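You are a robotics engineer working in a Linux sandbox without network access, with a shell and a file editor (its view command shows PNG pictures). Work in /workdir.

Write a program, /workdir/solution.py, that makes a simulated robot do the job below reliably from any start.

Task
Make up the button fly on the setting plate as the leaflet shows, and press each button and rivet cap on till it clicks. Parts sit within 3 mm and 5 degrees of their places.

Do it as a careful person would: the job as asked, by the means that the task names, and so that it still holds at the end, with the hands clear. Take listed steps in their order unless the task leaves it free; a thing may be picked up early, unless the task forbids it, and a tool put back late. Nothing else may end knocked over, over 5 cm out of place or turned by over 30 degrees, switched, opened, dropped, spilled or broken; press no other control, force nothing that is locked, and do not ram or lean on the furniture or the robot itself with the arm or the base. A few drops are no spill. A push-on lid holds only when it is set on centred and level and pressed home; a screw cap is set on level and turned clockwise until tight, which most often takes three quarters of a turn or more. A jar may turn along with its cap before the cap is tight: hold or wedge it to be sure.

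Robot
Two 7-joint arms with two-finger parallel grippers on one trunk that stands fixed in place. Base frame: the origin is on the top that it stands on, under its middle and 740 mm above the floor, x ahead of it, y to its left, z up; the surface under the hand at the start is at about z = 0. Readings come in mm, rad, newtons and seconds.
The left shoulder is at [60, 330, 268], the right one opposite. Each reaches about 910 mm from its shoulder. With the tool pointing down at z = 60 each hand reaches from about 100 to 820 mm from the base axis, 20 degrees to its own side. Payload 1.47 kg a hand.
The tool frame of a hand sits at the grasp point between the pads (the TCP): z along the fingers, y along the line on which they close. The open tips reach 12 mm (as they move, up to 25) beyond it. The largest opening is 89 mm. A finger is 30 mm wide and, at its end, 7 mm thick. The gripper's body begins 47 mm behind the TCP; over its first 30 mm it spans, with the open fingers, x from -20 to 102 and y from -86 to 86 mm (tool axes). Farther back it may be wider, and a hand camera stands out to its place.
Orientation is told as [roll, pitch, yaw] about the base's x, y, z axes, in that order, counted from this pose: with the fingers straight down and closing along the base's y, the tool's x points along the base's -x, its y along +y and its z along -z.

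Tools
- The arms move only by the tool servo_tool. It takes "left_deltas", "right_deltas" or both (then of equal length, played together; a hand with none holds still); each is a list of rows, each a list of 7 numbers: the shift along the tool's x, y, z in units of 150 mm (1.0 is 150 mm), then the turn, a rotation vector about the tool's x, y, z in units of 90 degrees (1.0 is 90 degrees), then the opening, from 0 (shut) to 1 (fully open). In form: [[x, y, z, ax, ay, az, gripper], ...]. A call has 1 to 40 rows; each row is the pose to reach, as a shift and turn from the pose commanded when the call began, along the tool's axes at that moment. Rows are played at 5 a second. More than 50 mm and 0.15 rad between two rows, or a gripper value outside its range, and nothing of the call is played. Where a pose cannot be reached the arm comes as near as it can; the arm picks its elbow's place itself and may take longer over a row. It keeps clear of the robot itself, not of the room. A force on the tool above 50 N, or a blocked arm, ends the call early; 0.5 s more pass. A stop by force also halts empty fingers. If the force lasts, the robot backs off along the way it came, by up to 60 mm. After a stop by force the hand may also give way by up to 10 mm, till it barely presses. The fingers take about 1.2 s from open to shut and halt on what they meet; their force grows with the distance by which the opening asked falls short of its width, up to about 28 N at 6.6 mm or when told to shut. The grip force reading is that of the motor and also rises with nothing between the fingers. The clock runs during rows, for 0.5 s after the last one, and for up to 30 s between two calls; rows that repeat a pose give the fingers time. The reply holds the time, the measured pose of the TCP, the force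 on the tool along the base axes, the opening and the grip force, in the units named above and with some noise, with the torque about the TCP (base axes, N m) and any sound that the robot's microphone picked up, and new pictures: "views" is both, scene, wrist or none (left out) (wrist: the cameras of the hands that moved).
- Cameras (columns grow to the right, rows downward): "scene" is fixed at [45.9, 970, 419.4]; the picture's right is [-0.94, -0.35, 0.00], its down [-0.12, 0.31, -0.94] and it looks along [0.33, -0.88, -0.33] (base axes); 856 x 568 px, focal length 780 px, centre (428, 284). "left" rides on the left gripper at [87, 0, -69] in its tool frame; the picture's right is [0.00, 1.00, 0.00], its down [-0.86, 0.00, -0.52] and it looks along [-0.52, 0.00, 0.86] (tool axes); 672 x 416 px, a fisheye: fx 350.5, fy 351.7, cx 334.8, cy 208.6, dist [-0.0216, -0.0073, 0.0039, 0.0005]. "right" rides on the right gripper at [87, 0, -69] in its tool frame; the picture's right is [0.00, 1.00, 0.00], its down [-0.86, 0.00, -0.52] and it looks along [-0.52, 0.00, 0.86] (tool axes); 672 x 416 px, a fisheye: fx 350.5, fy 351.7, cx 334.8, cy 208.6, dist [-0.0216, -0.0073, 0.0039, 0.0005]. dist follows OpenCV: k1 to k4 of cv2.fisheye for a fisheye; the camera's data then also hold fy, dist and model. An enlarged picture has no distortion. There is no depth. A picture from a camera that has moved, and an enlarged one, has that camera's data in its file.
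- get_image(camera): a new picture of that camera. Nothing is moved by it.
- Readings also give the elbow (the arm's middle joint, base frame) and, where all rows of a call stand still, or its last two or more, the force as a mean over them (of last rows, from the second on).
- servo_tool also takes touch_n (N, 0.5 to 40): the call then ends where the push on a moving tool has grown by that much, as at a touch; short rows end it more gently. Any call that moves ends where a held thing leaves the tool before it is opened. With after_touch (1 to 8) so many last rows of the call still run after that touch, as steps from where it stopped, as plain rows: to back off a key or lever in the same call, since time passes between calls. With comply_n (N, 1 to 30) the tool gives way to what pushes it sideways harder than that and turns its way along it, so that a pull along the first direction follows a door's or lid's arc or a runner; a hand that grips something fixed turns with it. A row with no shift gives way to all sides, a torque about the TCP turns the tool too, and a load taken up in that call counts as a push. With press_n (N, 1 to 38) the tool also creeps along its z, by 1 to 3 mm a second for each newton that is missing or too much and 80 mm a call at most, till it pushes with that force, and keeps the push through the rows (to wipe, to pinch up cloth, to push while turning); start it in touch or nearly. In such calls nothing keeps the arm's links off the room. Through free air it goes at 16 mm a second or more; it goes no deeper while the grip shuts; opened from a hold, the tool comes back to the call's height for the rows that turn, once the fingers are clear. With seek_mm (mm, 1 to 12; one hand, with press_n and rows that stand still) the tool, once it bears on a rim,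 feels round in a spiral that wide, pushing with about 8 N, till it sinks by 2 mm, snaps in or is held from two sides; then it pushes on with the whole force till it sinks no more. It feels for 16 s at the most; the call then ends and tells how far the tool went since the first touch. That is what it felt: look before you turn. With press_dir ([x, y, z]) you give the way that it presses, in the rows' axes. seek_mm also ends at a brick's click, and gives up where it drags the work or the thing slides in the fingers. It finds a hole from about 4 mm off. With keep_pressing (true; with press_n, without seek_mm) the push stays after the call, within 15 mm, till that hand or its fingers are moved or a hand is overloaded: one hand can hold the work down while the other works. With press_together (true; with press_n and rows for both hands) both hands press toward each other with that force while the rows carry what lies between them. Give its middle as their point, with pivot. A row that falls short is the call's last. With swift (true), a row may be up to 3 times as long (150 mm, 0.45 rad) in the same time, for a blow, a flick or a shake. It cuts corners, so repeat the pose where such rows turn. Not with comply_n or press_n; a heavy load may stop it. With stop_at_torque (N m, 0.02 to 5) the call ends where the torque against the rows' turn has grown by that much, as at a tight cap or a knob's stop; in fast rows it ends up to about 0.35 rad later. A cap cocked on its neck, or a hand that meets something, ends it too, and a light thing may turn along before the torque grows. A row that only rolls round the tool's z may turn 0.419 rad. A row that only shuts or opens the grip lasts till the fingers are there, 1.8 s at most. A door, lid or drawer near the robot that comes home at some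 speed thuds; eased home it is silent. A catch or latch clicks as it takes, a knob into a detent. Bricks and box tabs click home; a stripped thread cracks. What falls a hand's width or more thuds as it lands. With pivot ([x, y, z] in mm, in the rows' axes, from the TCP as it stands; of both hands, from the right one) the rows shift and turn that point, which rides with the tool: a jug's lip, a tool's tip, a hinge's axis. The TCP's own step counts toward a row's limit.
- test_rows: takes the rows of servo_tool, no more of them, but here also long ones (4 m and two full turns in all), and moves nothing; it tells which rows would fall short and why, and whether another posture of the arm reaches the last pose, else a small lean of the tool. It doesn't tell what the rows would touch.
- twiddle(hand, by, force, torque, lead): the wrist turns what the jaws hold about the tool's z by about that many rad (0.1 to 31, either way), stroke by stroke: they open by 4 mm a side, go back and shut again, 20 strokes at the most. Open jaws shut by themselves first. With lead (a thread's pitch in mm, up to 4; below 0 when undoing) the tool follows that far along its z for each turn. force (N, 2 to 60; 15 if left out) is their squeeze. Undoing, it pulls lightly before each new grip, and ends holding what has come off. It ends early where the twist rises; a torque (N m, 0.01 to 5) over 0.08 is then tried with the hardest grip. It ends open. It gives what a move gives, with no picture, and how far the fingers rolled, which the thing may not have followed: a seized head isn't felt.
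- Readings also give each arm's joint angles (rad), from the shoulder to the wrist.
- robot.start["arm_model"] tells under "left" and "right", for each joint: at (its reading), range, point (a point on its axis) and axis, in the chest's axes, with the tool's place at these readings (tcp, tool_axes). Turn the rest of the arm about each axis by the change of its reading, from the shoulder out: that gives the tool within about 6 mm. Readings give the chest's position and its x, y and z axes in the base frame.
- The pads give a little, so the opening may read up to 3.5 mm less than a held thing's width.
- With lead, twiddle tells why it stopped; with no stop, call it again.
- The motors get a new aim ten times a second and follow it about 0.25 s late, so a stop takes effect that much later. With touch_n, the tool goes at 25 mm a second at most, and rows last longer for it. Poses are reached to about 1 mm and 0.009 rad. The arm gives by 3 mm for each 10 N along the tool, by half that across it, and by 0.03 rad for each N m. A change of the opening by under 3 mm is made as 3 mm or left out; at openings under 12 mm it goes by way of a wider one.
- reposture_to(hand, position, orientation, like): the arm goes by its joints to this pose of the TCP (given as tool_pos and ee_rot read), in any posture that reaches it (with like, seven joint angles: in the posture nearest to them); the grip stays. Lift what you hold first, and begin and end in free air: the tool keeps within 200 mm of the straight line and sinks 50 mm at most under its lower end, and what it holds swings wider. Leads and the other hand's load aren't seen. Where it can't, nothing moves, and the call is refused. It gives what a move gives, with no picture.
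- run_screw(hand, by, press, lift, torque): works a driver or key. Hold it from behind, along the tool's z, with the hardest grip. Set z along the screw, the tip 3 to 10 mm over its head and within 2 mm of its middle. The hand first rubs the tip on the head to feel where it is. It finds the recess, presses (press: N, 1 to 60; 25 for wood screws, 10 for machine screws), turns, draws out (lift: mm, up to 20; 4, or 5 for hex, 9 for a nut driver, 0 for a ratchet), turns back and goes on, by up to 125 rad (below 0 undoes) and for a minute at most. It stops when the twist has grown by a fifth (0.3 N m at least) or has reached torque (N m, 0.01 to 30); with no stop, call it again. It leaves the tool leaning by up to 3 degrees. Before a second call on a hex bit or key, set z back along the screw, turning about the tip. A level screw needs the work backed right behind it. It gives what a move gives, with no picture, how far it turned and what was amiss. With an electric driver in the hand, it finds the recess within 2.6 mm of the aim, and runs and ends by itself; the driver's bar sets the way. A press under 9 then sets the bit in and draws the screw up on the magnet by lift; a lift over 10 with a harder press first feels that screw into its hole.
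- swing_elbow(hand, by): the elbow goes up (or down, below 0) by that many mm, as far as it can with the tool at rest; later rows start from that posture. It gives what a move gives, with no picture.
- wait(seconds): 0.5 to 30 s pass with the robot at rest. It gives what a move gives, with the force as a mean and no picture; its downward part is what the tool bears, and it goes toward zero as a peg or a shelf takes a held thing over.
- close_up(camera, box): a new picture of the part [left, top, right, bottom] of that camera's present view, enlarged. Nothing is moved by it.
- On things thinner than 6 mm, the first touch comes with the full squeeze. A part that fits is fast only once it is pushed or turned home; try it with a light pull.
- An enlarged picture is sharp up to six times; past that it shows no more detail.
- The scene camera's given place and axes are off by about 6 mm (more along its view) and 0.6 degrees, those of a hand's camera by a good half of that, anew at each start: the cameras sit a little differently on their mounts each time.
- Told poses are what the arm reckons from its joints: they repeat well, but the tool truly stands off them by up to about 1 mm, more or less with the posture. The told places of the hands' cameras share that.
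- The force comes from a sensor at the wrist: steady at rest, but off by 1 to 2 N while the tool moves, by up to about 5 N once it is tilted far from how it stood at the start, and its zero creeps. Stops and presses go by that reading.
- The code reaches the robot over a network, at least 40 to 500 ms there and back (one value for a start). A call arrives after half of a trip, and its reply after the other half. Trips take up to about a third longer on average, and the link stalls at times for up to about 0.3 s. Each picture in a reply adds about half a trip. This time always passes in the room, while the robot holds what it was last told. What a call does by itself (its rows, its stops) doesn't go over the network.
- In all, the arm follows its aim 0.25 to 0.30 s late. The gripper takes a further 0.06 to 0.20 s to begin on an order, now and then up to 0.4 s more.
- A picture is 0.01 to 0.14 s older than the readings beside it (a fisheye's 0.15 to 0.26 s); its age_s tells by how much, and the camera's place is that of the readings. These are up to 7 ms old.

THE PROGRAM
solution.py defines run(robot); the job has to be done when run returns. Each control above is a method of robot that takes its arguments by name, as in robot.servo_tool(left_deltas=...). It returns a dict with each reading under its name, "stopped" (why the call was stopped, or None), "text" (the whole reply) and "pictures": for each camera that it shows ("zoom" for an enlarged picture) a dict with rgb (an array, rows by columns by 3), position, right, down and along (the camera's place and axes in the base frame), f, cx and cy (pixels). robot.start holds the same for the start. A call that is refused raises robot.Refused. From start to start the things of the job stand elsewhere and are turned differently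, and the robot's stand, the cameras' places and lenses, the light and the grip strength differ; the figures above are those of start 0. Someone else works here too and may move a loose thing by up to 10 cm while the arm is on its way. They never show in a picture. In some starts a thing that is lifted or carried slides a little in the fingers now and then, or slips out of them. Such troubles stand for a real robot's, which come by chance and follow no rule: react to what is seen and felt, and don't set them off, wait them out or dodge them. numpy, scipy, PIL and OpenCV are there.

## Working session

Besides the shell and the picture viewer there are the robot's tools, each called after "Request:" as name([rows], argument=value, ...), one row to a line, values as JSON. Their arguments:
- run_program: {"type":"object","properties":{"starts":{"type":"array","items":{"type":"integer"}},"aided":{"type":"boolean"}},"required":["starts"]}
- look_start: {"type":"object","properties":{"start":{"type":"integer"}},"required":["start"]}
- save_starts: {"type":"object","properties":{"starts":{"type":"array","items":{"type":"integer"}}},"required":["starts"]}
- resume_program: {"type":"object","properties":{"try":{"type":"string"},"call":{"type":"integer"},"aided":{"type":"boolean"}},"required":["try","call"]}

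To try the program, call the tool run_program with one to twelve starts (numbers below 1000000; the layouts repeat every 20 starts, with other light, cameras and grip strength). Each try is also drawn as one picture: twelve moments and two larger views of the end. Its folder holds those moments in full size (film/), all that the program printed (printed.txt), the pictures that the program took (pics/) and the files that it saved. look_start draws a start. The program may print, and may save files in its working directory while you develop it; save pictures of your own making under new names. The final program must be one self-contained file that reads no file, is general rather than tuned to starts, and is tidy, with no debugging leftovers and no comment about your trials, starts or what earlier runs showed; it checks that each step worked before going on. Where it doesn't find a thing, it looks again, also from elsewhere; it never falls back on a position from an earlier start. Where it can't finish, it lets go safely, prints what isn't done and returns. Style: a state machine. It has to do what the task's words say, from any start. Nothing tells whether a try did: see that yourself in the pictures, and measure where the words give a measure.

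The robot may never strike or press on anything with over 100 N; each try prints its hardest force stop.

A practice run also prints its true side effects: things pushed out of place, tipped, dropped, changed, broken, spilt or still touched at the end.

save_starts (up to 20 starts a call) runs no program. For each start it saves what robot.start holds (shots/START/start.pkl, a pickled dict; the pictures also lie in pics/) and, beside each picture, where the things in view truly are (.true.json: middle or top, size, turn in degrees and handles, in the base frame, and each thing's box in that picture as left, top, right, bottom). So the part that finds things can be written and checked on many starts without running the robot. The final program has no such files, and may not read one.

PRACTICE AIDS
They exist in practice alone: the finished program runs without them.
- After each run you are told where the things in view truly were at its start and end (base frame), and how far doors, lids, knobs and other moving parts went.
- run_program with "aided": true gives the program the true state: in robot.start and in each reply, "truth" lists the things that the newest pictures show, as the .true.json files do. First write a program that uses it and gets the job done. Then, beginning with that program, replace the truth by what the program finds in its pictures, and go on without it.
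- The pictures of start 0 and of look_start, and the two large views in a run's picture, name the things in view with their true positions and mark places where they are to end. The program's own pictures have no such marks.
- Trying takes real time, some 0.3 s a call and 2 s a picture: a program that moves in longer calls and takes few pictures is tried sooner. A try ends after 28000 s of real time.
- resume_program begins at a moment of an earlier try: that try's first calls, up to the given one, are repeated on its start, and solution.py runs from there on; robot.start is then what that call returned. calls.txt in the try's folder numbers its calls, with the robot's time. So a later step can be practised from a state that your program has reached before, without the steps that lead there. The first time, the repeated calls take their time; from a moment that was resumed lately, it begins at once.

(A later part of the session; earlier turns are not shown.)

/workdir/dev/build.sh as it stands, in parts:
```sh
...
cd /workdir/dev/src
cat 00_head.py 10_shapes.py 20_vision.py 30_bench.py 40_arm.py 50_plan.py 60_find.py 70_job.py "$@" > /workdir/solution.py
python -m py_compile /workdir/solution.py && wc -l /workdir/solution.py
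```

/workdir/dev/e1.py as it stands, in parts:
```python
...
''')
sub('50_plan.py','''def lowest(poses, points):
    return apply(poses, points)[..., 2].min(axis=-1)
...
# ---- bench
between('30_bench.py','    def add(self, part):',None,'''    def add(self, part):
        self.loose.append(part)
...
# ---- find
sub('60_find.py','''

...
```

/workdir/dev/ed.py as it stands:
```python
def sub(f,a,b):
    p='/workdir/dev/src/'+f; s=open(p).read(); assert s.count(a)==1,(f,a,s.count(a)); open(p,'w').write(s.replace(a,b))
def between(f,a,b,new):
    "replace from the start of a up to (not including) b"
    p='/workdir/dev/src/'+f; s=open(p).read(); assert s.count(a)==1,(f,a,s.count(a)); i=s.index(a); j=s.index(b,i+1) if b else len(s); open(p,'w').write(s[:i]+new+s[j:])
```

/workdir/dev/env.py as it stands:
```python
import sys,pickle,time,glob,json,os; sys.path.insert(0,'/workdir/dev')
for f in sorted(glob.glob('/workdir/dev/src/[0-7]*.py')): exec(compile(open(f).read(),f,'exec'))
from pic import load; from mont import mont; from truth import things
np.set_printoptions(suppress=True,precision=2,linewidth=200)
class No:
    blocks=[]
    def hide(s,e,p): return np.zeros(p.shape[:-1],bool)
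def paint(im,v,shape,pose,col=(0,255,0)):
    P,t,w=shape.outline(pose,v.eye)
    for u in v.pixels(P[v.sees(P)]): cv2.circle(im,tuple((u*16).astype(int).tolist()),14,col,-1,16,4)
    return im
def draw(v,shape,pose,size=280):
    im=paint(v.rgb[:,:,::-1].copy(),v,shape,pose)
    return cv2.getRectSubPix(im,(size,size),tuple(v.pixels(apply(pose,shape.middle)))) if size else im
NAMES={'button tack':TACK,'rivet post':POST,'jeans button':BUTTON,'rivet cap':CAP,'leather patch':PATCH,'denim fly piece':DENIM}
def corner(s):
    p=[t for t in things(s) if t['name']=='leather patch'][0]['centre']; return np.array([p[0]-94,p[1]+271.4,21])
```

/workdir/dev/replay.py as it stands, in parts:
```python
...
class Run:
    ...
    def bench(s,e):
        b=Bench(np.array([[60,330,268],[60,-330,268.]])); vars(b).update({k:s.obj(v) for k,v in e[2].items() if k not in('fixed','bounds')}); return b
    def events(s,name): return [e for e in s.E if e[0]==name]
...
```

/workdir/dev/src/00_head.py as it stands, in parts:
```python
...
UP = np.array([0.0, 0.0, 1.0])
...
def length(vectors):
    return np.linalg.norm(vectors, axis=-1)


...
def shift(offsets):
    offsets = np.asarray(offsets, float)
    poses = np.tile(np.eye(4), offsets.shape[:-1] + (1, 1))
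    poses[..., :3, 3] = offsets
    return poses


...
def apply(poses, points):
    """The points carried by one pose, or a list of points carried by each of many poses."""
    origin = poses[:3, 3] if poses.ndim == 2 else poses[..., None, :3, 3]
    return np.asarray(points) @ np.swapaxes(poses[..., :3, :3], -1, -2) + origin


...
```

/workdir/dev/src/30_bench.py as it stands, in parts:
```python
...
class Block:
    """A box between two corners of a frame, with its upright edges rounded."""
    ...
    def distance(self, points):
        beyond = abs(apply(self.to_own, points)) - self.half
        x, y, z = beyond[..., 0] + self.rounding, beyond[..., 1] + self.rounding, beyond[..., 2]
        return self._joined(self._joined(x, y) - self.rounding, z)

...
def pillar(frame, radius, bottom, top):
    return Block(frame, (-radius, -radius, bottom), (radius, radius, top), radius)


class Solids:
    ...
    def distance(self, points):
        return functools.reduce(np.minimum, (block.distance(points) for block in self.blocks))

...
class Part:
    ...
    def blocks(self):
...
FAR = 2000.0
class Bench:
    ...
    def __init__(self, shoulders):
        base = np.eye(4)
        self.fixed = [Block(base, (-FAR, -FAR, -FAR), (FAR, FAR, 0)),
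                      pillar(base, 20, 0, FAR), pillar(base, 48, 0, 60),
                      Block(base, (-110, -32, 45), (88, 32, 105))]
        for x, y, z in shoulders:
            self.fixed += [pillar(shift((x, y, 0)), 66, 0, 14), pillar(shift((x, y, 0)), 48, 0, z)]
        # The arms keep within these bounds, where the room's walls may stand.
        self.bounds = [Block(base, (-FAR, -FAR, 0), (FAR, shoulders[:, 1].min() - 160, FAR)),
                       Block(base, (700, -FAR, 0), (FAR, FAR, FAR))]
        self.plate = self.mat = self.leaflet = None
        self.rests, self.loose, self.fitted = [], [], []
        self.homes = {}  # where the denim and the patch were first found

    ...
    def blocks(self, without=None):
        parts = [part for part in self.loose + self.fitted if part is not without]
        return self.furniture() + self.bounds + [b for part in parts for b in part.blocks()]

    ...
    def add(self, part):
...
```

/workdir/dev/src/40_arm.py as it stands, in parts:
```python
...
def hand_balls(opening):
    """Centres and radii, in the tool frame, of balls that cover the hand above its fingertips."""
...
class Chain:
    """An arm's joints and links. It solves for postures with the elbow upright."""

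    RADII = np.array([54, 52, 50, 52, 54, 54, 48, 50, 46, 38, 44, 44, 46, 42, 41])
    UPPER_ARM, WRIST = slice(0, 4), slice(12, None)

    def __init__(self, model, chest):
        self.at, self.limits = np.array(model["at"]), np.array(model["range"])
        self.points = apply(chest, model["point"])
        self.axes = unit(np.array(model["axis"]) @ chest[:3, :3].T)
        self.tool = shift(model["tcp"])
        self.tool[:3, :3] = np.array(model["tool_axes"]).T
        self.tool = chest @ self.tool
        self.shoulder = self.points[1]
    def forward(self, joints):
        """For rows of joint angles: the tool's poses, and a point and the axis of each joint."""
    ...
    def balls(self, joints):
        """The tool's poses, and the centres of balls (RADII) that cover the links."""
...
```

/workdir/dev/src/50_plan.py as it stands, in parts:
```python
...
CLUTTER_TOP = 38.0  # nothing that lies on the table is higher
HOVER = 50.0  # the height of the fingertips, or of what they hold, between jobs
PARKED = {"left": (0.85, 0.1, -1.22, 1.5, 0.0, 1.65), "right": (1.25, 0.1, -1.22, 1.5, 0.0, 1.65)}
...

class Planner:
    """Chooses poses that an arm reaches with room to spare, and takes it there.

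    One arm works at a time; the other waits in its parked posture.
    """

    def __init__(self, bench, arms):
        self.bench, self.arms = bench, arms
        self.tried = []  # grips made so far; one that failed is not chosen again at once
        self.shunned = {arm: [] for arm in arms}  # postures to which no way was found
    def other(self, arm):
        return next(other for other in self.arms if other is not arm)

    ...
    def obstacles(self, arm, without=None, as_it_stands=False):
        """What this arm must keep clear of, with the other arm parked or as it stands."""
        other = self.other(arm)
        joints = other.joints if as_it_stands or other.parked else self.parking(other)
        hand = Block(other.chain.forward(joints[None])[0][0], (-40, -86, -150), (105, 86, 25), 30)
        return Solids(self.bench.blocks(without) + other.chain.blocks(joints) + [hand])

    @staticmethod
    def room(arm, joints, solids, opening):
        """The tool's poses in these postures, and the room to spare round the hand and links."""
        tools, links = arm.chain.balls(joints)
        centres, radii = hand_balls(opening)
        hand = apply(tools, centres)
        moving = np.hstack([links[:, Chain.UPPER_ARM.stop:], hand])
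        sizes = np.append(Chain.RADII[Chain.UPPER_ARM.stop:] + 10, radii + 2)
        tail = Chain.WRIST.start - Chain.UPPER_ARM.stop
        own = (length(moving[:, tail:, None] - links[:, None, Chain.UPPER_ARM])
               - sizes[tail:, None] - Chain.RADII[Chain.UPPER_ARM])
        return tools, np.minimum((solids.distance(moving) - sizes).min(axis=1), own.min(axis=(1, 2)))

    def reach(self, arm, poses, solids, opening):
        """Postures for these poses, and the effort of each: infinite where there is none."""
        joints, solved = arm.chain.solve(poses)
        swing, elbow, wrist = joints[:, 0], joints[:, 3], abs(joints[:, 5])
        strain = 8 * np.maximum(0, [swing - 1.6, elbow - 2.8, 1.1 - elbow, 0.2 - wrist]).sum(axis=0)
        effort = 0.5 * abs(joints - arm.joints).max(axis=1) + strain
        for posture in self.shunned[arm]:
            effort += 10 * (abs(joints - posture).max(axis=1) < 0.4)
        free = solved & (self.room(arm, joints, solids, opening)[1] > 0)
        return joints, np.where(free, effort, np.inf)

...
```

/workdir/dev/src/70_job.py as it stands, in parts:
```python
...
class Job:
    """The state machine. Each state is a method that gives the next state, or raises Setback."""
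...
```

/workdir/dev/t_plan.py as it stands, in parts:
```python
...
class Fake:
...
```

```bash
cd /workdir/dev; cat > t_ref.py <<'EOF'
exec(open('/workdir/dev/t_plan.py').read().split("if __name__")[0])
import re
f=lambda s:np.array([float(x) for x in re.findall(r'-?\d+\.?\d*',s)])
job=Job(Fake(0)); A={a.side:a for a in job.arms}
rows=[]
for d in sorted(glob.glob('/workdir/runs/01*_start*')):
    last={}
    for l in open(d+'/log.txt'):
        if ' repost ' in l:
            s=l.split()[3]; q=f(l.split(' q ')[1].split('dq')[0]); last[s]=q; ok=1
        elif 'REFUSED' in l and 'reposture' in l:
            s=l.split()[2]; q=f(l.split('[')[2]); ok=0
        else: continue
        o='left' if s=='right' else 'right'
        if o in last: rows.append((d[-7:],s,q,last[o],ok))
def skel(s,q):
    t,p,a=A[s].chain.forward(q[None]); t,p=t[0],p[0]
    L=lambda a,b:np.linspace(a,b,25)
    return dict(base=L(p[1]*(1,1,0),p[1]),upper=L(p[1],p[3]),fore=L(p[3],p[4]),wrist=L(p[4],p[6]),hand=L(p[6],apply(t,(0,0,-50))),tip=L(apply(t,(0,0,-50)),t[:3,3]),cam=apply(t,[(87,0,-80)]))
out=[]
for d,s,q,qo,ok in rows:
    m=skel(s,q); o=skel('left' if s=='right' else 'right',qo)
    D=lambda a,b:length(a[:,None]-b).min()
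    ot={(i,j):D(m[i],o[j]) for i in ('fore','wrist','hand','tip','cam') for j in ('base','upper','fore')}
    own={(i,j):D(m[i],m[j]) for i in ('wrist','hand','tip','cam') for j in ('base','upper')}
    out.append((d,s,q,ok,ot,own))
print('OTHER: fore wrist hand tip cam  x (base, upper)')
seen=set()
for d,s,q,ok,ot,own in sorted(out,key=lambda r:min(r[4].values())):
    if min(ot.values())<175 or (not ok and min(own.values())>150):
        k=(ok,tuple(np.round(q*5)))
        if k in seen: continue
        seen.add(k); print(d,s[0],'ok ' if ok else 'REF',[int(ot[i,'base']) for i in ('fore','wrist','hand','tip','cam')],[int(ot[i,'upper']) for i in ('fore','wrist','hand','tip','cam')])
print('OWN: wrist hand tip cam')
for d,s,q,ok,ot,own in sorted(out,key=lambda r:min(r[5].values())):
    if min(own.values())<150:
        k=(ok,tuple(np.round(q[1:]*5)))
        if k in seen: continue
        seen.add(k); print(d,s[0],'ok ' if ok else 'REF',[int(own[i,'base']) for i in ('wrist','hand','tip','cam')],[int(own[i,'upper']) for i in ('wrist','hand','tip','cam')],q)
EOF
python t_ref.py | head -130
```

```text
OTHER: fore wrist hand tip cam  x (base, upper)
start36 r ok  [259, 160, 113, 102, 89] [194, 121, 113, 112, 67]
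start28 r REF [277, 177, 132, 120, 93] [219, 144, 132, 131, 72]
start28 l ok  [309, 194, 148, 138, 98] [232, 151, 146, 145, 73]
start36 l REF [139, 118, 121, 121, 75] [112, 112, 128, 187, 135]
start25 l ok  [311, 200, 158, 148, 93] [237, 162, 157, 156, 75]
start36 l REF [148, 125, 126, 126, 77] [123, 121, 133, 190, 136]
start25 l REF [338, 216, 164, 154, 108] [258, 173, 161, 156, 78]
start36 r REF [248, 155, 110, 101, 101] [178, 113, 109, 109, 78]
start36 l ok  [292, 215, 158, 144, 114] [168, 157, 152, 149, 79]
start25 l ok  [303, 196, 152, 143, 99] [211, 151, 150, 150, 83]
start36 l ok  [291, 204, 134, 116, 223] [117, 111, 116, 115, 201]
start34 l ok  [223, 177, 177, 182, 94] [191, 177, 177, 219, 134]
start36 l ok  [292, 206, 136, 118, 225] [117, 112, 117, 117, 202]
start28 l ok  [307, 192, 150, 143, 116] [234, 151, 149, 149, 94]
start28 l REF [231, 123, 101, 94, 167] [197, 120, 116, 129, 186]
start36 l ok  [274, 185, 133, 124, 125] [175, 126, 126, 127, 95]
start28 l ok  [328, 224, 176, 161, 117] [251, 187, 174, 170, 97]
start30 l REF [251, 150, 117, 117, 152] [169, 99, 99, 116, 130]
start28 l ok  [338, 228, 181, 166, 120] [276, 195, 180, 175, 100]
start36 l REF [131, 105, 107, 107, 185] [103, 101, 115, 177, 215]
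start34 l ok  [311, 222, 179, 165, 117] [239, 188, 179, 177, 101]
start27 l ok  [297, 227, 182, 167, 121] [198, 187, 180, 177, 101]
start36 r REF [213, 153, 127, 127, 156] [121, 102, 109, 126, 141]
start28 l ok  [337, 223, 177, 163, 123] [281, 192, 177, 173, 103]
start36 l REF [133, 112, 115, 115, 145] [106, 105, 122, 182, 183]
start36 l REF [134, 112, 115, 115, 172] [107, 106, 122, 183, 205]
start36 l REF [154, 116, 111, 108, 200] [108, 106, 117, 159, 218]
start27 r ok  [227, 186, 186, 186, 106] [212, 192, 192, 235, 155]
start30 l ok  [247, 190, 190, 195, 107] [212, 188, 188, 224, 136]
start25 l REF [225, 120, 109, 108, 154] [190, 118, 117, 137, 175]
start36 l REF [139, 112, 112, 112, 188] [114, 110, 121, 182, 220]
start25 l REF [322, 199, 128, 110, 211] [219, 131, 117, 110, 197]
start25 l ok  [343, 230, 184, 170, 129] [289, 200, 184, 179, 111]
start36 l REF [137, 118, 121, 121, 112] [112, 112, 130, 189, 160]
start28 l REF [299, 177, 121, 115, 201] [187, 112, 112, 115, 186]
start25 l REF [303, 180, 121, 113, 189] [189, 113, 113, 113, 170]
start25 l REF [215, 115, 113, 114, 138] [175, 113, 113, 143, 163]
start25 l REF [216, 116, 113, 113, 142] [176, 114, 114, 142, 167]
start36 l REF [145, 118, 119, 119, 113] [119, 116, 126, 184, 159]
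start28 l ok  [324, 204, 162, 152, 135] [266, 173, 162, 160, 114]
start29 l ok  [260, 161, 138, 139, 179] [178, 115, 115, 138, 159]
start28 l ok  [274, 195, 164, 161, 130] [143, 138, 142, 160, 116]
start36 l REF [145, 118, 118, 118, 152] [121, 117, 127, 187, 191]
start29 l ok  [237, 180, 153, 152, 170] [122, 119, 135, 152, 160]
start25 l ok  [282, 167, 135, 135, 171] [179, 119, 119, 134, 166]
start28 l REF [307, 184, 127, 119, 217] [201, 123, 121, 121, 205]
start28 l ok  [285, 168, 135, 134, 156] [182, 120, 120, 134, 151]
start25 l ok  [276, 166, 137, 137, 152] [181, 120, 120, 136, 140]
start36 r ok  [230, 163, 145, 146, 183] [153, 121, 121, 146, 167]
start28 l ok  [294, 176, 141, 138, 140] [218, 137, 137, 140, 121]
start22 r ok  [249, 199, 199, 204, 121] [211, 194, 194, 224, 139]
start29 l ok  [285, 194, 141, 132, 211] [166, 123, 123, 131, 197]
start34 l ok  [257, 195, 194, 194, 124] [239, 200, 200, 241, 167]
start31 l ok  [271, 166, 136, 135, 153] [197, 124, 124, 135, 133]
start25 l ok  [280, 167, 142, 143, 208] [180, 124, 124, 142, 202]
start30 l ok  [257, 212, 211, 211, 125] [238, 216, 216, 254, 167]
start27 r ok  [347, 273, 224, 214, 171] [215, 198, 198, 206, 126]
start28 r ok  [274, 187, 155, 154, 135] [163, 137, 137, 152, 126]
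start28 l ok  [295, 197, 158, 150, 144] [181, 153, 153, 155, 127]
start28 l ok  [261, 175, 153, 154, 187] [178, 129, 129, 151, 168]
start22 r ok  [240, 202, 202, 202, 130] [220, 205, 206, 243, 167]
start29 l ok  [284, 167, 142, 142, 167] [211, 131, 131, 141, 147]
start29 l ok  [251, 192, 192, 192, 131] [234, 196, 196, 240, 174]
start25 l ok  [273, 197, 157, 153, 245] [138, 133, 138, 151, 231]
start36 l ok  [273, 221, 205, 205, 291] [144, 144, 173, 201, 275]
start28 l ok  [291, 181, 158, 159, 244] [187, 135, 135, 157, 234]
start29 l ok  [249, 199, 186, 187, 242] [137, 135, 153, 184, 228]
start29 l ok  [268, 190, 164, 164, 174] [139, 135, 141, 162, 162]
start34 r ok  [277, 218, 218, 223, 138] [242, 213, 213, 242, 153]
start26 r ok  [250, 225, 225, 226, 139] [233, 227, 229, 267, 179]
start30 l ok  [293, 221, 221, 221, 140] [279, 225, 225, 262, 179]
start27 r ok  [238, 203, 203, 203, 140] [219, 206, 207, 245, 176]
start33 l ok  [300, 242, 203, 191, 156] [209, 202, 201, 200, 140]
start29 l ok  [246, 206, 203, 212, 282] [142, 141, 164, 209, 264]
start27 r ok  [254, 229, 229, 229, 142] [237, 231, 233, 269, 181]
start22 l REF [290, 183, 175, 181, 250] [191, 142, 142, 178, 229]
start36 l ok  [242, 184, 184, 187, 142] [196, 179, 179, 211, 160]
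start34 r ok  [367, 288, 251, 246, 181] [239, 216, 216, 233, 144]
start25 l ok  [293, 221, 220, 220, 144] [280, 225, 225, 261, 181]
start29 r ok  [260, 208, 188, 189, 228] [152, 146, 156, 184, 209]
start36 l ok  [279, 223, 208, 208, 294] [155, 155, 175, 204, 278]
start34 r ok  [277, 233, 233, 233, 146] [262, 236, 236, 272, 183]
start29 r ok  [279, 227, 204, 204, 176] [152, 146, 158, 191, 161]
start36 l ok  [242, 190, 190, 193, 147] [203, 186, 186, 218, 166]
start28 l ok  [297, 180, 156, 156, 182] [225, 148, 148, 155, 163]
start28 l ok  [174, 155, 155, 156, 188] [152, 151, 162, 213, 220]
start35 l ok  [233, 153, 153, 153, 215] [219, 159, 159, 209, 242]
start35 l ok  [299, 207, 178, 173, 172] [231, 170, 170, 176, 154]
start28 l ok  [296, 198, 194, 203, 282] [184, 155, 155, 200, 263]
start33 l ok  [355, 247, 210, 200, 171] [303, 219, 210, 208, 155]
start28 l ok  [212, 164, 159, 156, 244] [164, 157, 160, 187, 255]
start33 l ok  [264, 207, 189, 189, 221] [163, 156, 163, 186, 207]
start26 l ok  [308, 195, 169, 168, 168] [221, 158, 158, 169, 165]
start33 r ok  [284, 236, 236, 236, 159] [272, 240, 240, 275, 193]
start27 r ok  [258, 234, 234, 234, 159] [238, 233, 236, 270, 191]
start36 l ok  [357, 289, 247, 232, 181] [260, 250, 243, 239, 161]
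start35 l ok  [299, 202, 199, 208, 279] [203, 164, 164, 206, 259]
start26 l ok  [238, 165, 165, 172, 218] [222, 171, 171, 223, 239]
start25 r ok  [379, 304, 258, 248, 206] [270, 240, 240, 243, 165]
start26 l ok  [318, 216, 188, 184, 186] [255, 181, 181, 186, 167]
start28 l ok  [276, 221, 205, 206, 250] [173, 167, 173, 201, 233]
start29 l ok  [310, 210, 183, 180, 179] [208, 170, 170, 181, 169]
start29 l ok  [404, 286, 244, 230, 185] [358, 262, 243, 237, 171]
start29 r ok  [353, 256, 219, 208, 180] [281, 227, 218, 216, 171]
start33 l ok  [344, 269, 247, 247, 187] [229, 212, 212, 237, 171]
start36 l ok  [343, 261, 226, 216, 192] [277, 224, 223, 223, 172]
start26 l ok  [254, 175, 174, 173, 234] [239, 180, 180, 223, 258]
start34 l ok  [211, 174, 174, 174, 233] [191, 179, 180, 227, 260]
start26 l ok  [270, 178, 175, 174, 229] [250, 179, 179, 208, 245]
start22 r REF [565, 540, 468, 435, 463] [547, 554, 496, 472, 468]
OWN: wrist hand tip cam
start29 l REF [152, 87, 82, 75] [152, 87, 82, 75] [-0.28 -1.58  0.    2.85 -0.01  1.89  2.6 ]
start36 l REF [167, 109, 105, 76] [167, 109, 105, 76] [-1.13 -1.47  0.    2.84  0.01  1.79 -2.7 ]
start35 l REF [150, 100, 99, 77] [150, 100, 99, 77] [ 1.69 -1.54  0.    2.9  -0.01  1.8   2.47]
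start29 l REF [173, 121, 106, 77] [173, 121, 118, 77] [ 1.57 -1.13  0.    2.84 -0.08  1.74  2.87]
start29 l REF [154, 101, 89, 77] [154, 101, 99, 77] [ 0.92 -1.28  0.    2.88 -0.12  1.82  2.73]
start35 l REF [182, 133, 119, 83] [182, 133, 130, 83] [ 0.53 -1.08  0.    2.83 -0.08  1.69  2.89]
start26 l REF [177, 130, 116, 84] [177, 130, 129, 84] [-0.33 -1.1   0.    2.85 -0.1   1.69  2.81]
start30 l REF [181, 129, 114, 85] [181, 129, 125, 85] [ 0.5  -1.09  0.    2.82 -0.09  1.72  2.86]
start36 r ok  [185, 132, 122, 92] [185, 132, 127, 92] [-0.09 -1.19 -0.04  2.81  0.05  1.71 -2.72]
start36 r ok  [171, 104, 94, 187] [171, 104, 95, 187] [-0.   -1.43 -0.    2.8  -0.05  1.85 -0.54]
start36 r ok  [173, 109, 100, 181] [173, 109, 100, 181] [-0.01 -1.42 -0.01  2.8  -0.07  1.83 -0.81]
start29 l ok  [203, 163, 153, 107] [203, 163, 161, 107] [ 0.1  -1.04  0.04  2.81 -0.04  1.56  2.73]
start29 l REF [153, 110, 108, 119] [153, 110, 109, 119] [-0.58 -1.49  0.    2.91 -0.05  1.75  2.03]
start29 l ok  [162, 118, 116, 181] [162, 118, 118, 181] [-0.1  -1.42  0.01  2.89  0.08  1.72  0.96]
start29 l ok  [222, 175, 160, 118] [222, 175, 169, 118] [-0.73 -0.86 -0.06  2.74  0.05  1.57 -2.86]
start28 l ok  [219, 168, 155, 126] [219, 168, 161, 126] [ 0.14 -0.92 -0.01  2.73 -0.12  1.62  2.77]
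start35 l ok  [212, 170, 158, 126] [212, 170, 167, 126] [ 0.02 -0.93  0.03  2.78 -0.12  1.56  2.67]
start36 r ok  [190, 137, 131, 229] [190, 137, 132, 229] [ 0.   -1.26  0.    2.8   0.    1.69  0.  ]
```

```bash
cd /workdir/dev; cat > t_ref2.py <<'EOF'
exec(open('/workdir/dev/t_ref.py').read().split("def skel")[0])
out=[]
for d,s,q,qo,ok in rows:
    a=A[s]; o=A['left' if s=='right' else 'right']
    tools,links=a.chain.balls(q[None]); c,r=hand_balls(0); hand=apply(tools,c)[0]; links=links[0]
    axis=apply(tools[0],np.outer(np.linspace(-150,20,18),UP))
    res=[]
    for S in (Solids(job.bench.fixed[1:]),Solids(o.chain.blocks(qo))):
        res+=[(S.distance(links[4:])-Chain.RADII[4:]).min(),(S.distance(hand[:-2])-r[:-2]).min(),(S.distance(hand[-2:])-r[-2:]).min(),S.distance(axis[:11]).min(),S.distance(axis[11:]).min()]
    out.append((d,s,q,ok,np.array(res),tools[0][:3,3]))
seen=set()
print('stand: links hand cam axis tip | other arm: same')
for d,s,q,ok,res,p in sorted(out,key=lambda r:r[4].min()):
    k=(ok,tuple(np.round(q*5)))
    if k in seen or (ok and res.min()>40): continue
    seen.add(k); print(d,s[0],'ok ' if ok else 'REF',res[:5].astype(int),res[5:].astype(int),p.astype(int))
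EOF
python t_ref2.py
```

```text
stand: links hand cam axis tip | other arm: same
start36 r ok  [54 28 37 65 50] [41 21  1 59 48] [152 286 208]
start28 l REF [10  8 94 53 44] [27  2 88 52 58] [  43 -236  140]
start25 l REF [10  8 83 61 60] [25  3 77 53 60] [  33 -225  137]
start25 l ok  [ 55  83  35 110  96] [ 67  73   3 104  93] [ 135 -201  212]
start36 l REF [32 25  3 73 69] [ 22  26  23  67 119] [ 181 -335   75]
start25 l REF [ 10  35 128  76  64] [13  3 92 56 56] [  61 -216  251]
start25 l REF [13  9 68 65 66] [19  4 62 55 64] [  30 -215  134]
start36 l REF [ 28   9 115  63  59] [ 22   4 109  61  89] [ 168 -329  104]
start25 l REF [17  9 72 65 66] [21  4 66 59 67] [  36 -216  134]
start28 r REF [54 50 37 84 67] [61 44  5 78 65] [157 260 206]
start28 l ok  [ 47  70  43 100  87] [58 60  5 94 82] [ 125 -207  219]
start36 l REF [36 30  5 78 73] [ 26  31  25  72 122] [ 186 -323   75]
start36 l REF [26 11 69 67 65] [ 16   5  68  61 115] [ 175 -339   76]
start28 l REF [ 11  54 100  81  70] [ 25   6 112  61  61] [  60 -210  247]
start30 l REF [39 18 91 69 70] [10  7 60 63 64] [ 174 -292  216]
start28 l REF [ 12  39 136  75  66] [ 11   7 104  58  60] [  69 -214  244]
start25 l ok  [ 62  74  41 104  91] [48 64  8 98 87] [ 139 -210  217]
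start25 l ok  [ 32  36 107  87  87] [ 8 16 70 76 81] [ 111 -203  216]
start36 l REF [ 18  10 100  59  59] [  8  10  97  53 110] [ 168 -334   77]
start25 l REF [ 12  86  59 117 103] [60 49  9 89 83] [  49 -175  243]
start36 l REF [29 15 75 70 65] [ 19   9  75  65 120] [ 178 -316   72]
start36 l ok  [ 79  51 161  90  64] [  9  30 134  73  58] [ 176 -333  261]
start29 l ok  [ 69  54 146  93  82] [  9  41 127  85  76] [ 185 -286  240]
start28 l ok  [32 36 92 87 86] [10 16 48 75 80] [ 106 -203  217]
start36 l ok  [ 78  53 163  92  66] [ 10  31 135  75  60] [ 179 -330  262]
start29 l REF [91 10 43 44 33] [484 558 605 616 618] [138 355 245]
start25 l REF [ 24  44 121  84  59] [ 35  10 117  56  46] [  54 -219  262]
start36 l REF [25 14 91 67 64] [ 15  11  89  61 115] [ 175 -336   75]
start25 l ok  [32 47 97 94 95] [ 12  30 109  82  89] [ 114 -195  211]
start36 r REF [55 21 46 62 51] [34 13 13 56 47] [159 306 211]
start25 l ok  [36 36 87 89 89] [13 22 71 81 83] [ 143 -220  211]
start36 r REF [73 24 93 79 79] [13 17 67 73 73] [176 383 208]
start36 l REF [ 23  15 104  64  61] [ 13  17 102  58 115] [ 172 -323   74]
start26 l ok  [ 14  76  64 127 124] [ 65  60 114 115 134] [  73 -156  106]
start28 l REF [95 14 46 50 38] [519 527 600 577 580] [146 316 247]
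start28 l ok  [ 39  62 146 110 111] [ 14  44 149  92 105] [ 136 -186  215]
start36 l REF [29 18 45 71 67] [ 19  15  47  65 119] [ 179 -322   74]
start22 l REF [ 15  77 170 128 135] [ 21  47 142  95 129] [ 147 -156  221]
start25 l ok  [ 91  77 171 109 103] [ 15  50 154 103  97] [ 211 -304  226]
start29 l ok  [ 96  63 107 116 115] [ 16  53  95 110 110] [ 213 -271  210]
start29 l ok  [ 46  36 112  91  92] [16 21 87 81 86] [ 191 -270  212]
start34 l ok  [ 87  92  16 129 134] [ 71  87  26 123 150] [ 218 -233   96]
start28 l ok  [ 32  91 161 148 157] [ 16  72 170 110 152] [ 158 -134  223]
start29 r ok  [ 95 110 108 156 156] [ 16  75  95 127 149] [268 345 245]
start28 l ok  [ 17  53 118 108 108] [ 49  39  95  95 102] [ 123 -185  213]
start29 l ok  [ 88  87 167 138 141] [ 17  68 149 123 135] [ 253 -344  214]
start28 l ok  [ 94  73  64 116 112] [ 17  62  47 110 107] [ 212 -274  217]
start26 l ok  [ 17  63  72 117 118] [ 60  57 108 111 152] [  70 -153   76]
start28 r ok  [ 81  61  70 107 105] [17 51 49 99 99] [195 257 217]
start35 l ok  [ 17  53 133 105  96] [ 53  52 130  99 139] [  97 -181   75]
start22 l ok  [ 17  40 129  83 108] [196 174 153 223 212] [123 -66 217]
start29 l ok  [ 77  51 105 105 104] [18 44 87 99 98] [ 208 -364  210]
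start29 l ok  [ 90 102 198 156 167] [ 18  88 181 134 161] [ 286 -336  212]
start36 l ok  [106  78  62 111  90] [ 55  72  18 104  84] [ 203 -312  231]
start36 l REF [32 20 43 73 67] [ 22  18  46  67 122] [ 181 -334   72]
start29 l REF [77 19 34 53 37] [417 460 555 505 537] [135 281 213]
start35 l REF [81 20 29 52 50] [434 426 512 476 480] [ 50 231 228]
start28 l ok  [ 64  50 121 105 106] [ 20  37  97  97 100] [ 211 -289  213]
start36 l REF [20 33 43 64 57] [271 641 566 681 681] [107 424 245]
start36 r ok  [ 74  42 114  97  99] [20 31 93 88 93] [210 341 205]
start29 l ok  [ 20  45 116  88 115] [165 146  99 187 171] [ 102 -103  210]
start29 l REF [82 20 58 62 60] [399 604 668 659 663] [143 400 223]
start29 r ok  [ 96  87 159 140 141] [ 22  63 140 122 135] [251 343 216]
start36 l ok  [71 48 72 88 76] [22 38 36 81 70] [ 183 -297  229]
start30 r ok  [76 48 23 88 89] [208 270 223 293 347] [173 -82  77]
start36 r ok  [107  25 121  65  51] [521 537 524 588 593] [ 158 -348  254]
start36 r ok  [105  25 127  61  45] [520 527 539 581 584] [ 154 -342  253]
start27 l ok  [44 36 25 71 68] [137 132 173 187 212] [116 -94  75]
start29 l ok  [ 26  39 103  94  94] [39 31 80 88 88] [ 146 -215  209]
start28 l ok  [ 78  96  56 128 107] [ 94  90  26 122 103] [ 144 -191  214]
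start22 r ok  [90 26 90 70 59] [177 200 204 250 291] [149 -25  79]
start22 r ok  [47 56 27 89 73] [227 258 206 295 321] [147 -70 122]
start31 l ok  [45 35 90 88 87] [32 27 68 82 81] [ 176 -260  210]
start28 l ok  [ 46  65  55 102  92] [60 56 28 96 87] [ 131 -205  216]
start26 l ok  [ 28  74 146 126 116] [ 77  72 149 121 154] [ 114 -164   77]
start30 l ok  [ 77 105  30 142 147] [ 80  99  30 136 156] [ 209 -199  107]
start28 l ok  [30 45 77 93 89] [47 36 57 87 84] [ 125 -208  214]
start28 l ok  [ 73 101  58 133 112] [109  95  30 127 108] [ 138 -182  213]
start27 r ok  [ 97  95  30 138 126] [ 87  93  47 132 166] [217 231  73]
start29 l ok  [ 89  30 114  71  68] [521 545 648 598 598] [176 321 226]
start26 l REF [95 50 32 82 63] [474 608 623 662 659] [159 391 206]
start34 l ok  [ 84  99  52 131 111] [ 94  94  32 125 109] [ 187 -224  201]
start27 l ok  [115 101  58 134 113] [ 89  96  33 128 110] [ 222 -291  208]
start35 l ok  [ 38  98 195 153 163] [ 33  77 171 119 157] [ 182 -143  215]
start35 l REF [100  53  33  85  65] [449 478 555 533 555] [171 288 210]
start27 l REF [97 51 33 83 64] [476 605 621 661 659] [161 390 207]
start29 l REF [93 41 34 73 53] [356 386 490 432 469] [ 80 225 212]
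start28 l ok  [ 55  98  60 129 110] [105  92  34 123 106] [ 131 -182  211]
start33 l ok  [104  86 153 141 141] [ 34  73 135 133 135] [ 251 -321  211]
start27 l ok  [105  48  34  76  60] [251 240 240 293 305] [152  -2  75]
start27 l ok  [81 35 81 78 62] [226 248 177 287 301] [150   7 103]
start36 l ok  [ 88 104 210 157 158] [ 35  89 196 143 152] [ 268 -309  216]
start28 l ok  [ 36  74  72 114 101] [ 84  66  48 108  97] [ 118 -188  213]
start27 l ok  [ 36  44 131  96 109] [252 231 228 284 280] [146  -4 214]
start36 l ok  [ 98 103 209 156 158] [ 36  90 196 143 152] [ 265 -294  212]
start33 l REF [101  54  36  85  66] [533 570 613 630 636] [175 362 210]
start29 l ok  [126 105  37 137 103] [331 319 281 361 348] [116  81 213]
start26 l ok  [ 37  79 157 129 127] [ 76  73 153 124 141] [ 116 -163  104]
start26 r ok  [92 38 41 68 65] [273 266 277 319 334] [142 -68  74]
start26 l ok  [119  79  38 110 108] [258 261 226 309 325] [196   7  73]
start28 l ok  [106 104 179 157 159] [ 38  85 160 143 153] [ 269 -308  217]
start27 r ok  [65 38 47 70 66] [153 152 141 201 222] [145  66  79]
start34 r ok  [103  45  39  71  60] [260 250 258 303 315] [149 -42  76]
start30 l REF [100  49  39  81  61] [459 488 563 543 562] [169 296 215]
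start29 l ok  [ 39  67 165 112 129] [293 296 371 350 371] [143 101 213]
start22 r ok  [ 92 111  45 151 157] [ 82 105  39 145 158] [238 225 125]
start22 r REF [212 313 354 364 360] [436 385 390 428 393] [438 115  85]
```

```bash
cd /workdir/dev; cat > /tmp/e3.py <<'EOF'
import sys; sys.path.insert(0,'/workdir/dev')
from ed import *
sub('30_bench.py','''        self.fixed = [Block(base, (-FAR, -FAR, -FAR), (FAR, FAR, 0)),
                      pillar(base, 20, 0, FAR), pillar(base, 48, 0, 60),
                      Block(base, (-110, -32, 45), (88, 32, 105))]
        for x, y, z in shoulders:
            self.fixed += [pillar(shift((x, y, 0)), 66, 0, 14), pillar(shift((x, y, 0)), 48, 0, z)]
''','''        self.stand = [pillar(base, 20, 0, FAR), pillar(base, 48, 0, 60),
                      Block(base, (-110, -32, 45), (88, 32, 105))]
        for x, y, z in shoulders:
            self.stand += [pillar(shift((x, y, 0)), 66, 0, 14), pillar(shift((x, y, 0)), 48, 0, z)]
        self.fixed = self.stand + [Block(base, (-FAR, -FAR, -FAR), (FAR, FAR, 0))]
''')
sub('60_find.py','bench.fixed[1:]','bench.stand')
sub('50_plan.py','''class Planner:
''','''class Obstacles(Solids):
    """All that an arm must not touch, and of that what belongs to the robot's own body."""

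    def __init__(self, things, body):
        super().__init__(dict.fromkeys(things + body))
        self.body = Solids(body)


class Planner:
''')
sub('50_plan.py','''        return Solids(self.bench.blocks(without) + other.chain.blocks(joints) + [hand])
''','''        return Obstacles(self.bench.blocks(without),
                         self.bench.stand + other.chain.blocks(joints) + [hand])
''')
between('50_plan.py','''        hand = apply(tools, centres)
''','''    def reach(''','''        moving = np.hstack([links[:, Chain.ELBOW:], apply(tools, centres)])
        sizes = np.append(Chain.RADII[Chain.ELBOW:], radii)
        margins = np.where(np.arange(len(sizes)) < len(sizes) - len(radii), 10, 2)
        from_body = solids.body.distance(moving)
        upper_arm = length(moving[:, :, None] - links[:, None, :Chain.ELBOW]) - Chain.RADII[:Chain.ELBOW]
        tail = slice(Chain.WRIST - Chain.ELBOW, None)
        from_body[:, tail] = np.minimum(from_body, upper_arm.min(axis=2))[:, tail]
        room = np.minimum(solids.distance(moving) - margins, from_body - BODY_MARGIN) - sizes
        return tools, room.min(axis=1)

''')
sub('40_arm.py','''    UPPER_ARM, WRIST = slice(0, 4), slice(12, None)
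''','''    ELBOW, WRIST = 4, 12  # the first ball of the forearm, and of the wrist
''')
sub('50_plan.py','''HOVER = 50.0 ''','''BODY_MARGIN = 21.0  # the robot refuses to come nearer to itself
HOVER = 50.0 ''')
EOF
python /tmp/e3.py; sed -i "s/not in('fixed','bounds')/not in('fixed','bounds','stand')/" replay.py; (python t_plan.py 0 1 2 3 4 6 7 9 10 11 > /tmp/p1.txt 2>&1 &); python t_plan.py 5 8 12 13 14 15 16 17 18 19 | grep -v overview; sleep 8; grep -v overview /tmp/p1.txt
```

```text
start 5 [[396.0, -395.0, 273.0], [390.0, 35.0, 310.0]]
   ackR 1/0/2, ackR 1/0/2, ackR 1/0/2, ackL 6/0/4, ackL*0>2 20/1/2, ackL 1/0/2, ostL 2/2/2, ostR 5/0/3, nimL 5/0/3, tchR 9/0/3, tonR 1/0/2, tonR 1/0/2, tonR 0/0/2, tonR 1/0/2, tonL 6/1/4, capR 5/1/3, capR 1/1/2  10s
start 8 [[430.0, -475.0, 268.0], [462.0, -16.0, 351.0]]
   ackR 1/0/2, ackL 5/0/4, ackL 0/0/2, ackL 1/1/2, ackL*0>2 19/1/2, ackL 1/0/2, ostL 1/1/2, ostL 2/2/2, nimL 1/0/2, tchL 2/2/2, tonL 1/0/2, tonL 0/0/2, tonL 0/0/2, tonL 1/0/2, tonR 5/1/3, capR 2/1/2, capR 2/1/2  9s
start 12 [[366.0, -138.0, 344.0], [431.0, 167.0, 247.0]]
   ackR 1/0/2, ackR 1/0/2, ackR 1/0/2, ackL 5/1/4, ackL 1/0/2, ostR 5/0/3, ostR 0/0/2, nimL 6/1/3, tchR 6/1/3, tonR 1/1/2, tonR 1/0/2, tonR 1/0/2, tonR 1/0/2, tonR 1/0/2, capR 1/0/2, capR 1/0/2  9s
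start 13 [[428.0, -176.0, 273.0], [349.0, 178.0, 353.0]]
   ackR 1/0/2, ackR 1/0/2, ackR 1/0/2, ackL 5/0/4, ackL*118>48 43/23/3, ackL*118>42 40/19/4, ackL 1/0/3, ostL 1/1/2, ostR 5/0/3, nimL 5/0/3, tchL 2/2/2, tonL 1/0/2, tonL 1/1/2, tonL 0/0/2, tonL 1/0/2, tonL 1/0/2, capL 2/1/2, capR 5/1/3  10s
start 14 [[463.0, -345.0, 297.0], [389.0, 46.0, 279.0]]
   ackR 1/0/2, ackR 1/0/2, ackR 1/0/2, ackL 5/0/4, ackL 3/0/2, ostL 2/1/2, ostR 5/0/3, nimL 5/0/3, tchR 6/0/3, tonR 1/0/2, tonR 1/1/2, tonL 6/1/4, tonL*12>1 19/1/2, tonL 1/0/2, NOGRIP button [[153.0, -42.0, 7.0]], capL 2/2/2, capR 6/1/3  12s
start 15 [[386.0, -255.0, 294.0], [378.0, 104.0, 344.0]]
   ackR 1/0/2, ackR 1/0/2, ackR 1/0/2, ackL 5/0/4, NOGRIP tack [[278.0, -238.0, 8.0]], ostL 0/0/2, ostL 1/1/2, nimL 2/0/2, tchL 2/1/2, tonL 1/0/2, tonL 0/0/2, tonL 1/1/2, tonL 1/1/2, tonL 11/1/2, capL 1/1/2, capL 2/2/2  9s
start 16 [[383.0, -259.0, 350.0], [386.0, 66.0, 324.0]]
   ackR 1/0/2, ackR 1/0/2, ackR 1/0/2, ackL 5/1/4, ackL 1/1/2, ostL 1/1/2, ostL 2/2/2, nimL 2/0/2, tchL 2/1/2, tonL 1/0/2, tonL 0/0/2, tonL 1/1/2, tonL 1/1/2, tonL 1/1/2, capL 1/1/2, NOGRIP rivet cap [[398.0, -234.0, 6.0]]  10s
start 17 [[358.0, -158.0, 356.0], [439.0, 146.0, 275.0]]
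   ackR 1/1/2, ackR 1/0/2, ackR 2/0/2, ackL 7/0/4, ackL*0>2 17/1/2, ackL 0/0/2, ostR 5/0/3, ostR 0/0/2, nimL 6/1/3, tchR 6/1/3, tonR 1/1/2, tonR 1/0/2, tonR 1/0/2, tonR 1/0/2, tonR 1/0/2, capR 1/1/2, capR*0>2 19/0/2, capR 1/1/2  11s
start 18 [[406.0, -221.0, 317.0], [373.0, 118.0, 356.0]]
   ackR 1/0/2, ackR 1/0/2, ackR 1/0/2, ackL 5/0/4, ackL 1/0/2, ostL 0/0/2, ostL 1/1/2, nimL 2/0/2, tchL 2/1/2, tonL 1/0/2, tonL 0/0/2, tonL 0/0/2, tonL 1/0/2, tonL 2/1/2, capL 1/1/2, NOGRIP rivet cap [[514.0, -115.0, 6.0]]  9s
start 19 [[353.0, -171.0, 352.0], [437.0, 152.0, 282.0]]
   ackR 1/1/2, ackR 1/0/2, ackR 2/0/2, ackL 5/0/4, ackL*0>1 17/1/2, ackL 0/0/2, ostR 5/0/3, ostR 0/0/2, nimL 6/1/3, tchR 5/1/3, tonR 1/1/2, tonR 1/0/4, tonR 1/0/2, tonR 0/0/2, tonR*52>1 24/1/3, tonR 2/0/3, capR 1/1/2, capL*0>1 35/1/4, capR 6/1/3  12s
start 0 [[418.0, -199.0, 266.0], [372.0, 120.0, 347.0]]
   ackR 1/0/2, ackR 1/0/2, ackR 1/0/2, ackL 5/1/4, ackL 1/0/2, ostR 5/0/3, ostR 0/0/2, nimL 6/1/3, tchR 6/1/3, tonR 1/1/2, tonR 1/0/2, tonR 1/1/2, tonR 1/0/2, tonR 1/1/2, capR 1/0/2, capR 1/1/2  9s
start 1 [[336.0, -201.0, 356.0], [387.0, 56.0, 349.0]]
   ackR 1/0/2, ackR 1/0/2, ackR 1/0/2, ackL 5/0/4, ackL 0/0/2, ostL 0/0/2, ostL 2/2/2, nimL 1/0/2, tchL 2/1/2, tonL 1/0/2, tonL 0/0/2, tonL 0/0/2, tonL 0/0/2, tonL 1/0/2, capL 2/1/2, capR 6/1/3  9s
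start 2 [[438.0, -306.0, 279.0], [443.0, 134.0, 252.0]]
   ackR 1/1/2, ackR 1/0/2, ackR 1/0/2, ackL 7/0/4, ackL 0/0/2, ostR 5/0/3, ostR 1/0/2, nimL 6/1/3, tchR 5/1/3, tonR 1/1/2, tonR 1/0/2, tonR 1/0/2, tonR 1/0/2, tonR*180>92 56/35/3, tonR*52>1 18/1/4, tonR 2/0/3, capR 1/1/2, NOGRIP rivet cap [[435.0, -183.0, 6.0]]  14s
start 3 [[385.0, -258.0, 327.0], [390.0, 36.0, 331.0]]
   ackR 1/0/2, ackR 1/0/2, ackR 1/0/2, ackL 5/0/4, ackL*0>1 17/1/2, ackL 0/0/2, ostL 2/2/2, none, nimL 1/0/2, tchR 5/0/3, tonR 1/1/2, tonR 1/0/2, tonR 0/0/2, tonR 1/0/2, tonL 5/0/4, capL 2/2/2, capR 6/1/3  10s
start 4 [[416.0, -360.0, 354.0], [384.0, 80.0, 298.0]]
   ackR 1/0/2, ackR 1/0/2, ackR 1/0/2, ackL 5/0/4, ackL 1/0/2, ostL 0/0/2, ostL 1/1/2, nimL 2/0/2, tchL 2/1/2, tonL 1/0/2, tonL 0/0/2, tonL 0/0/2, tonL 1/1/2, tonL 2/1/2, capL 1/1/2, NOGRIP rivet cap [[206.0, 17.0, 6.0]]  10s
start 6 [[444.0, -218.0, 274.0], [374.0, 114.0, 315.0]]
   ackR 1/1/2, ackR 1/0/2, ackL 5/0/4, ackL 0/0/2, ackL*0>1 17/1/2, ackL 0/0/2, ostR 5/0/3, NOGRIP rivet post [[474.0, 13.0, 3.0]], nimL 6/1/3, tchR 6/1/3, tonR 1/1/2, tonR 1/0/2, tonR 1/0/2, tonR 0/0/2, tonR 1/0/2, capR 3/1/2, NOGRIP rivet cap [[385.0, -183.0, 6.0]]  11s
start 7 [[471.0, -252.0, 249.0], [422.0, 190.0, 282.0]]
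   ackR 1/1/2, ackR 1/0/2, ackL 5/0/4, ackL 3/0/2, ackL*118>88 51/34/2, ackL*118>47 42/24/3, ackL*118>42 40/19/4, ostR 5/0/3, ostR 0/0/2, nimL 6/1/3, tchR 6/1/3, tonR 1/0/2, tonR 1/1/2, tonR 1/0/2, tonR 0/0/2, tonR 0/0/2, capR 1/1/2, capR 2/0/2  11s
start 9 [[376.0, -270.0, 316.0], [458.0, 63.0, 260.0]]
   ackR 1/0/2, ackR 1/0/2, ackR 1/0/2, ackL 5/1/4, ackL 0/0/2, ostL 1/1/2, ostL*0>2 22/1/2, ostL 3/1/2, nimL 1/0/2, tchL 2/1/2, tonL 1/1/2, tonL 1/1/2, tonL 1/0/2, tonL 1/1/2, tonL*50>1 23/1/3, tonL 1/0/3, capL 1/1/2, capL 2/2/2  11s
start 10 [[437.0, -328.0, 292.0], [460.0, 49.0, 271.0]]
   ackR 1/0/2, ackR 1/0/2, ackR 1/0/2, ackL 5/0/4, ackL 0/0/2, ostL 0/0/2, ostL 2/2/2, nimL 2/0/2, tchL 2/1/2, tonL 1/0/2, tonL 0/0/2, tonL 1/1/2, tonR 6/0/3, tonR*180>92 56/35/2, tonR*52>1 17/1/4, tonR 2/0/3, capR 1/0/2, capR 2/1/2  13s
start 11 [[435.0, -297.0, 280.0], [387.0, 61.0, 292.0]]
   ackR 1/1/2, ackR 1/0/2, ackR 1/0/2, ackL 5/1/4, ackL 3/1/2, ostL 0/0/2, ostL 1/1/2, nimL 2/0/2, tchL 2/1/2, tonL 1/0/2, tonL 1/1/2, tonL 1/1/2, tonL 2/1/2, NOGRIP button [[517.0, -130.0, 7.0]], capR 6/1/3, NOGRIP rivet cap [[519.0, -170.0, 6.0]]  10s
```

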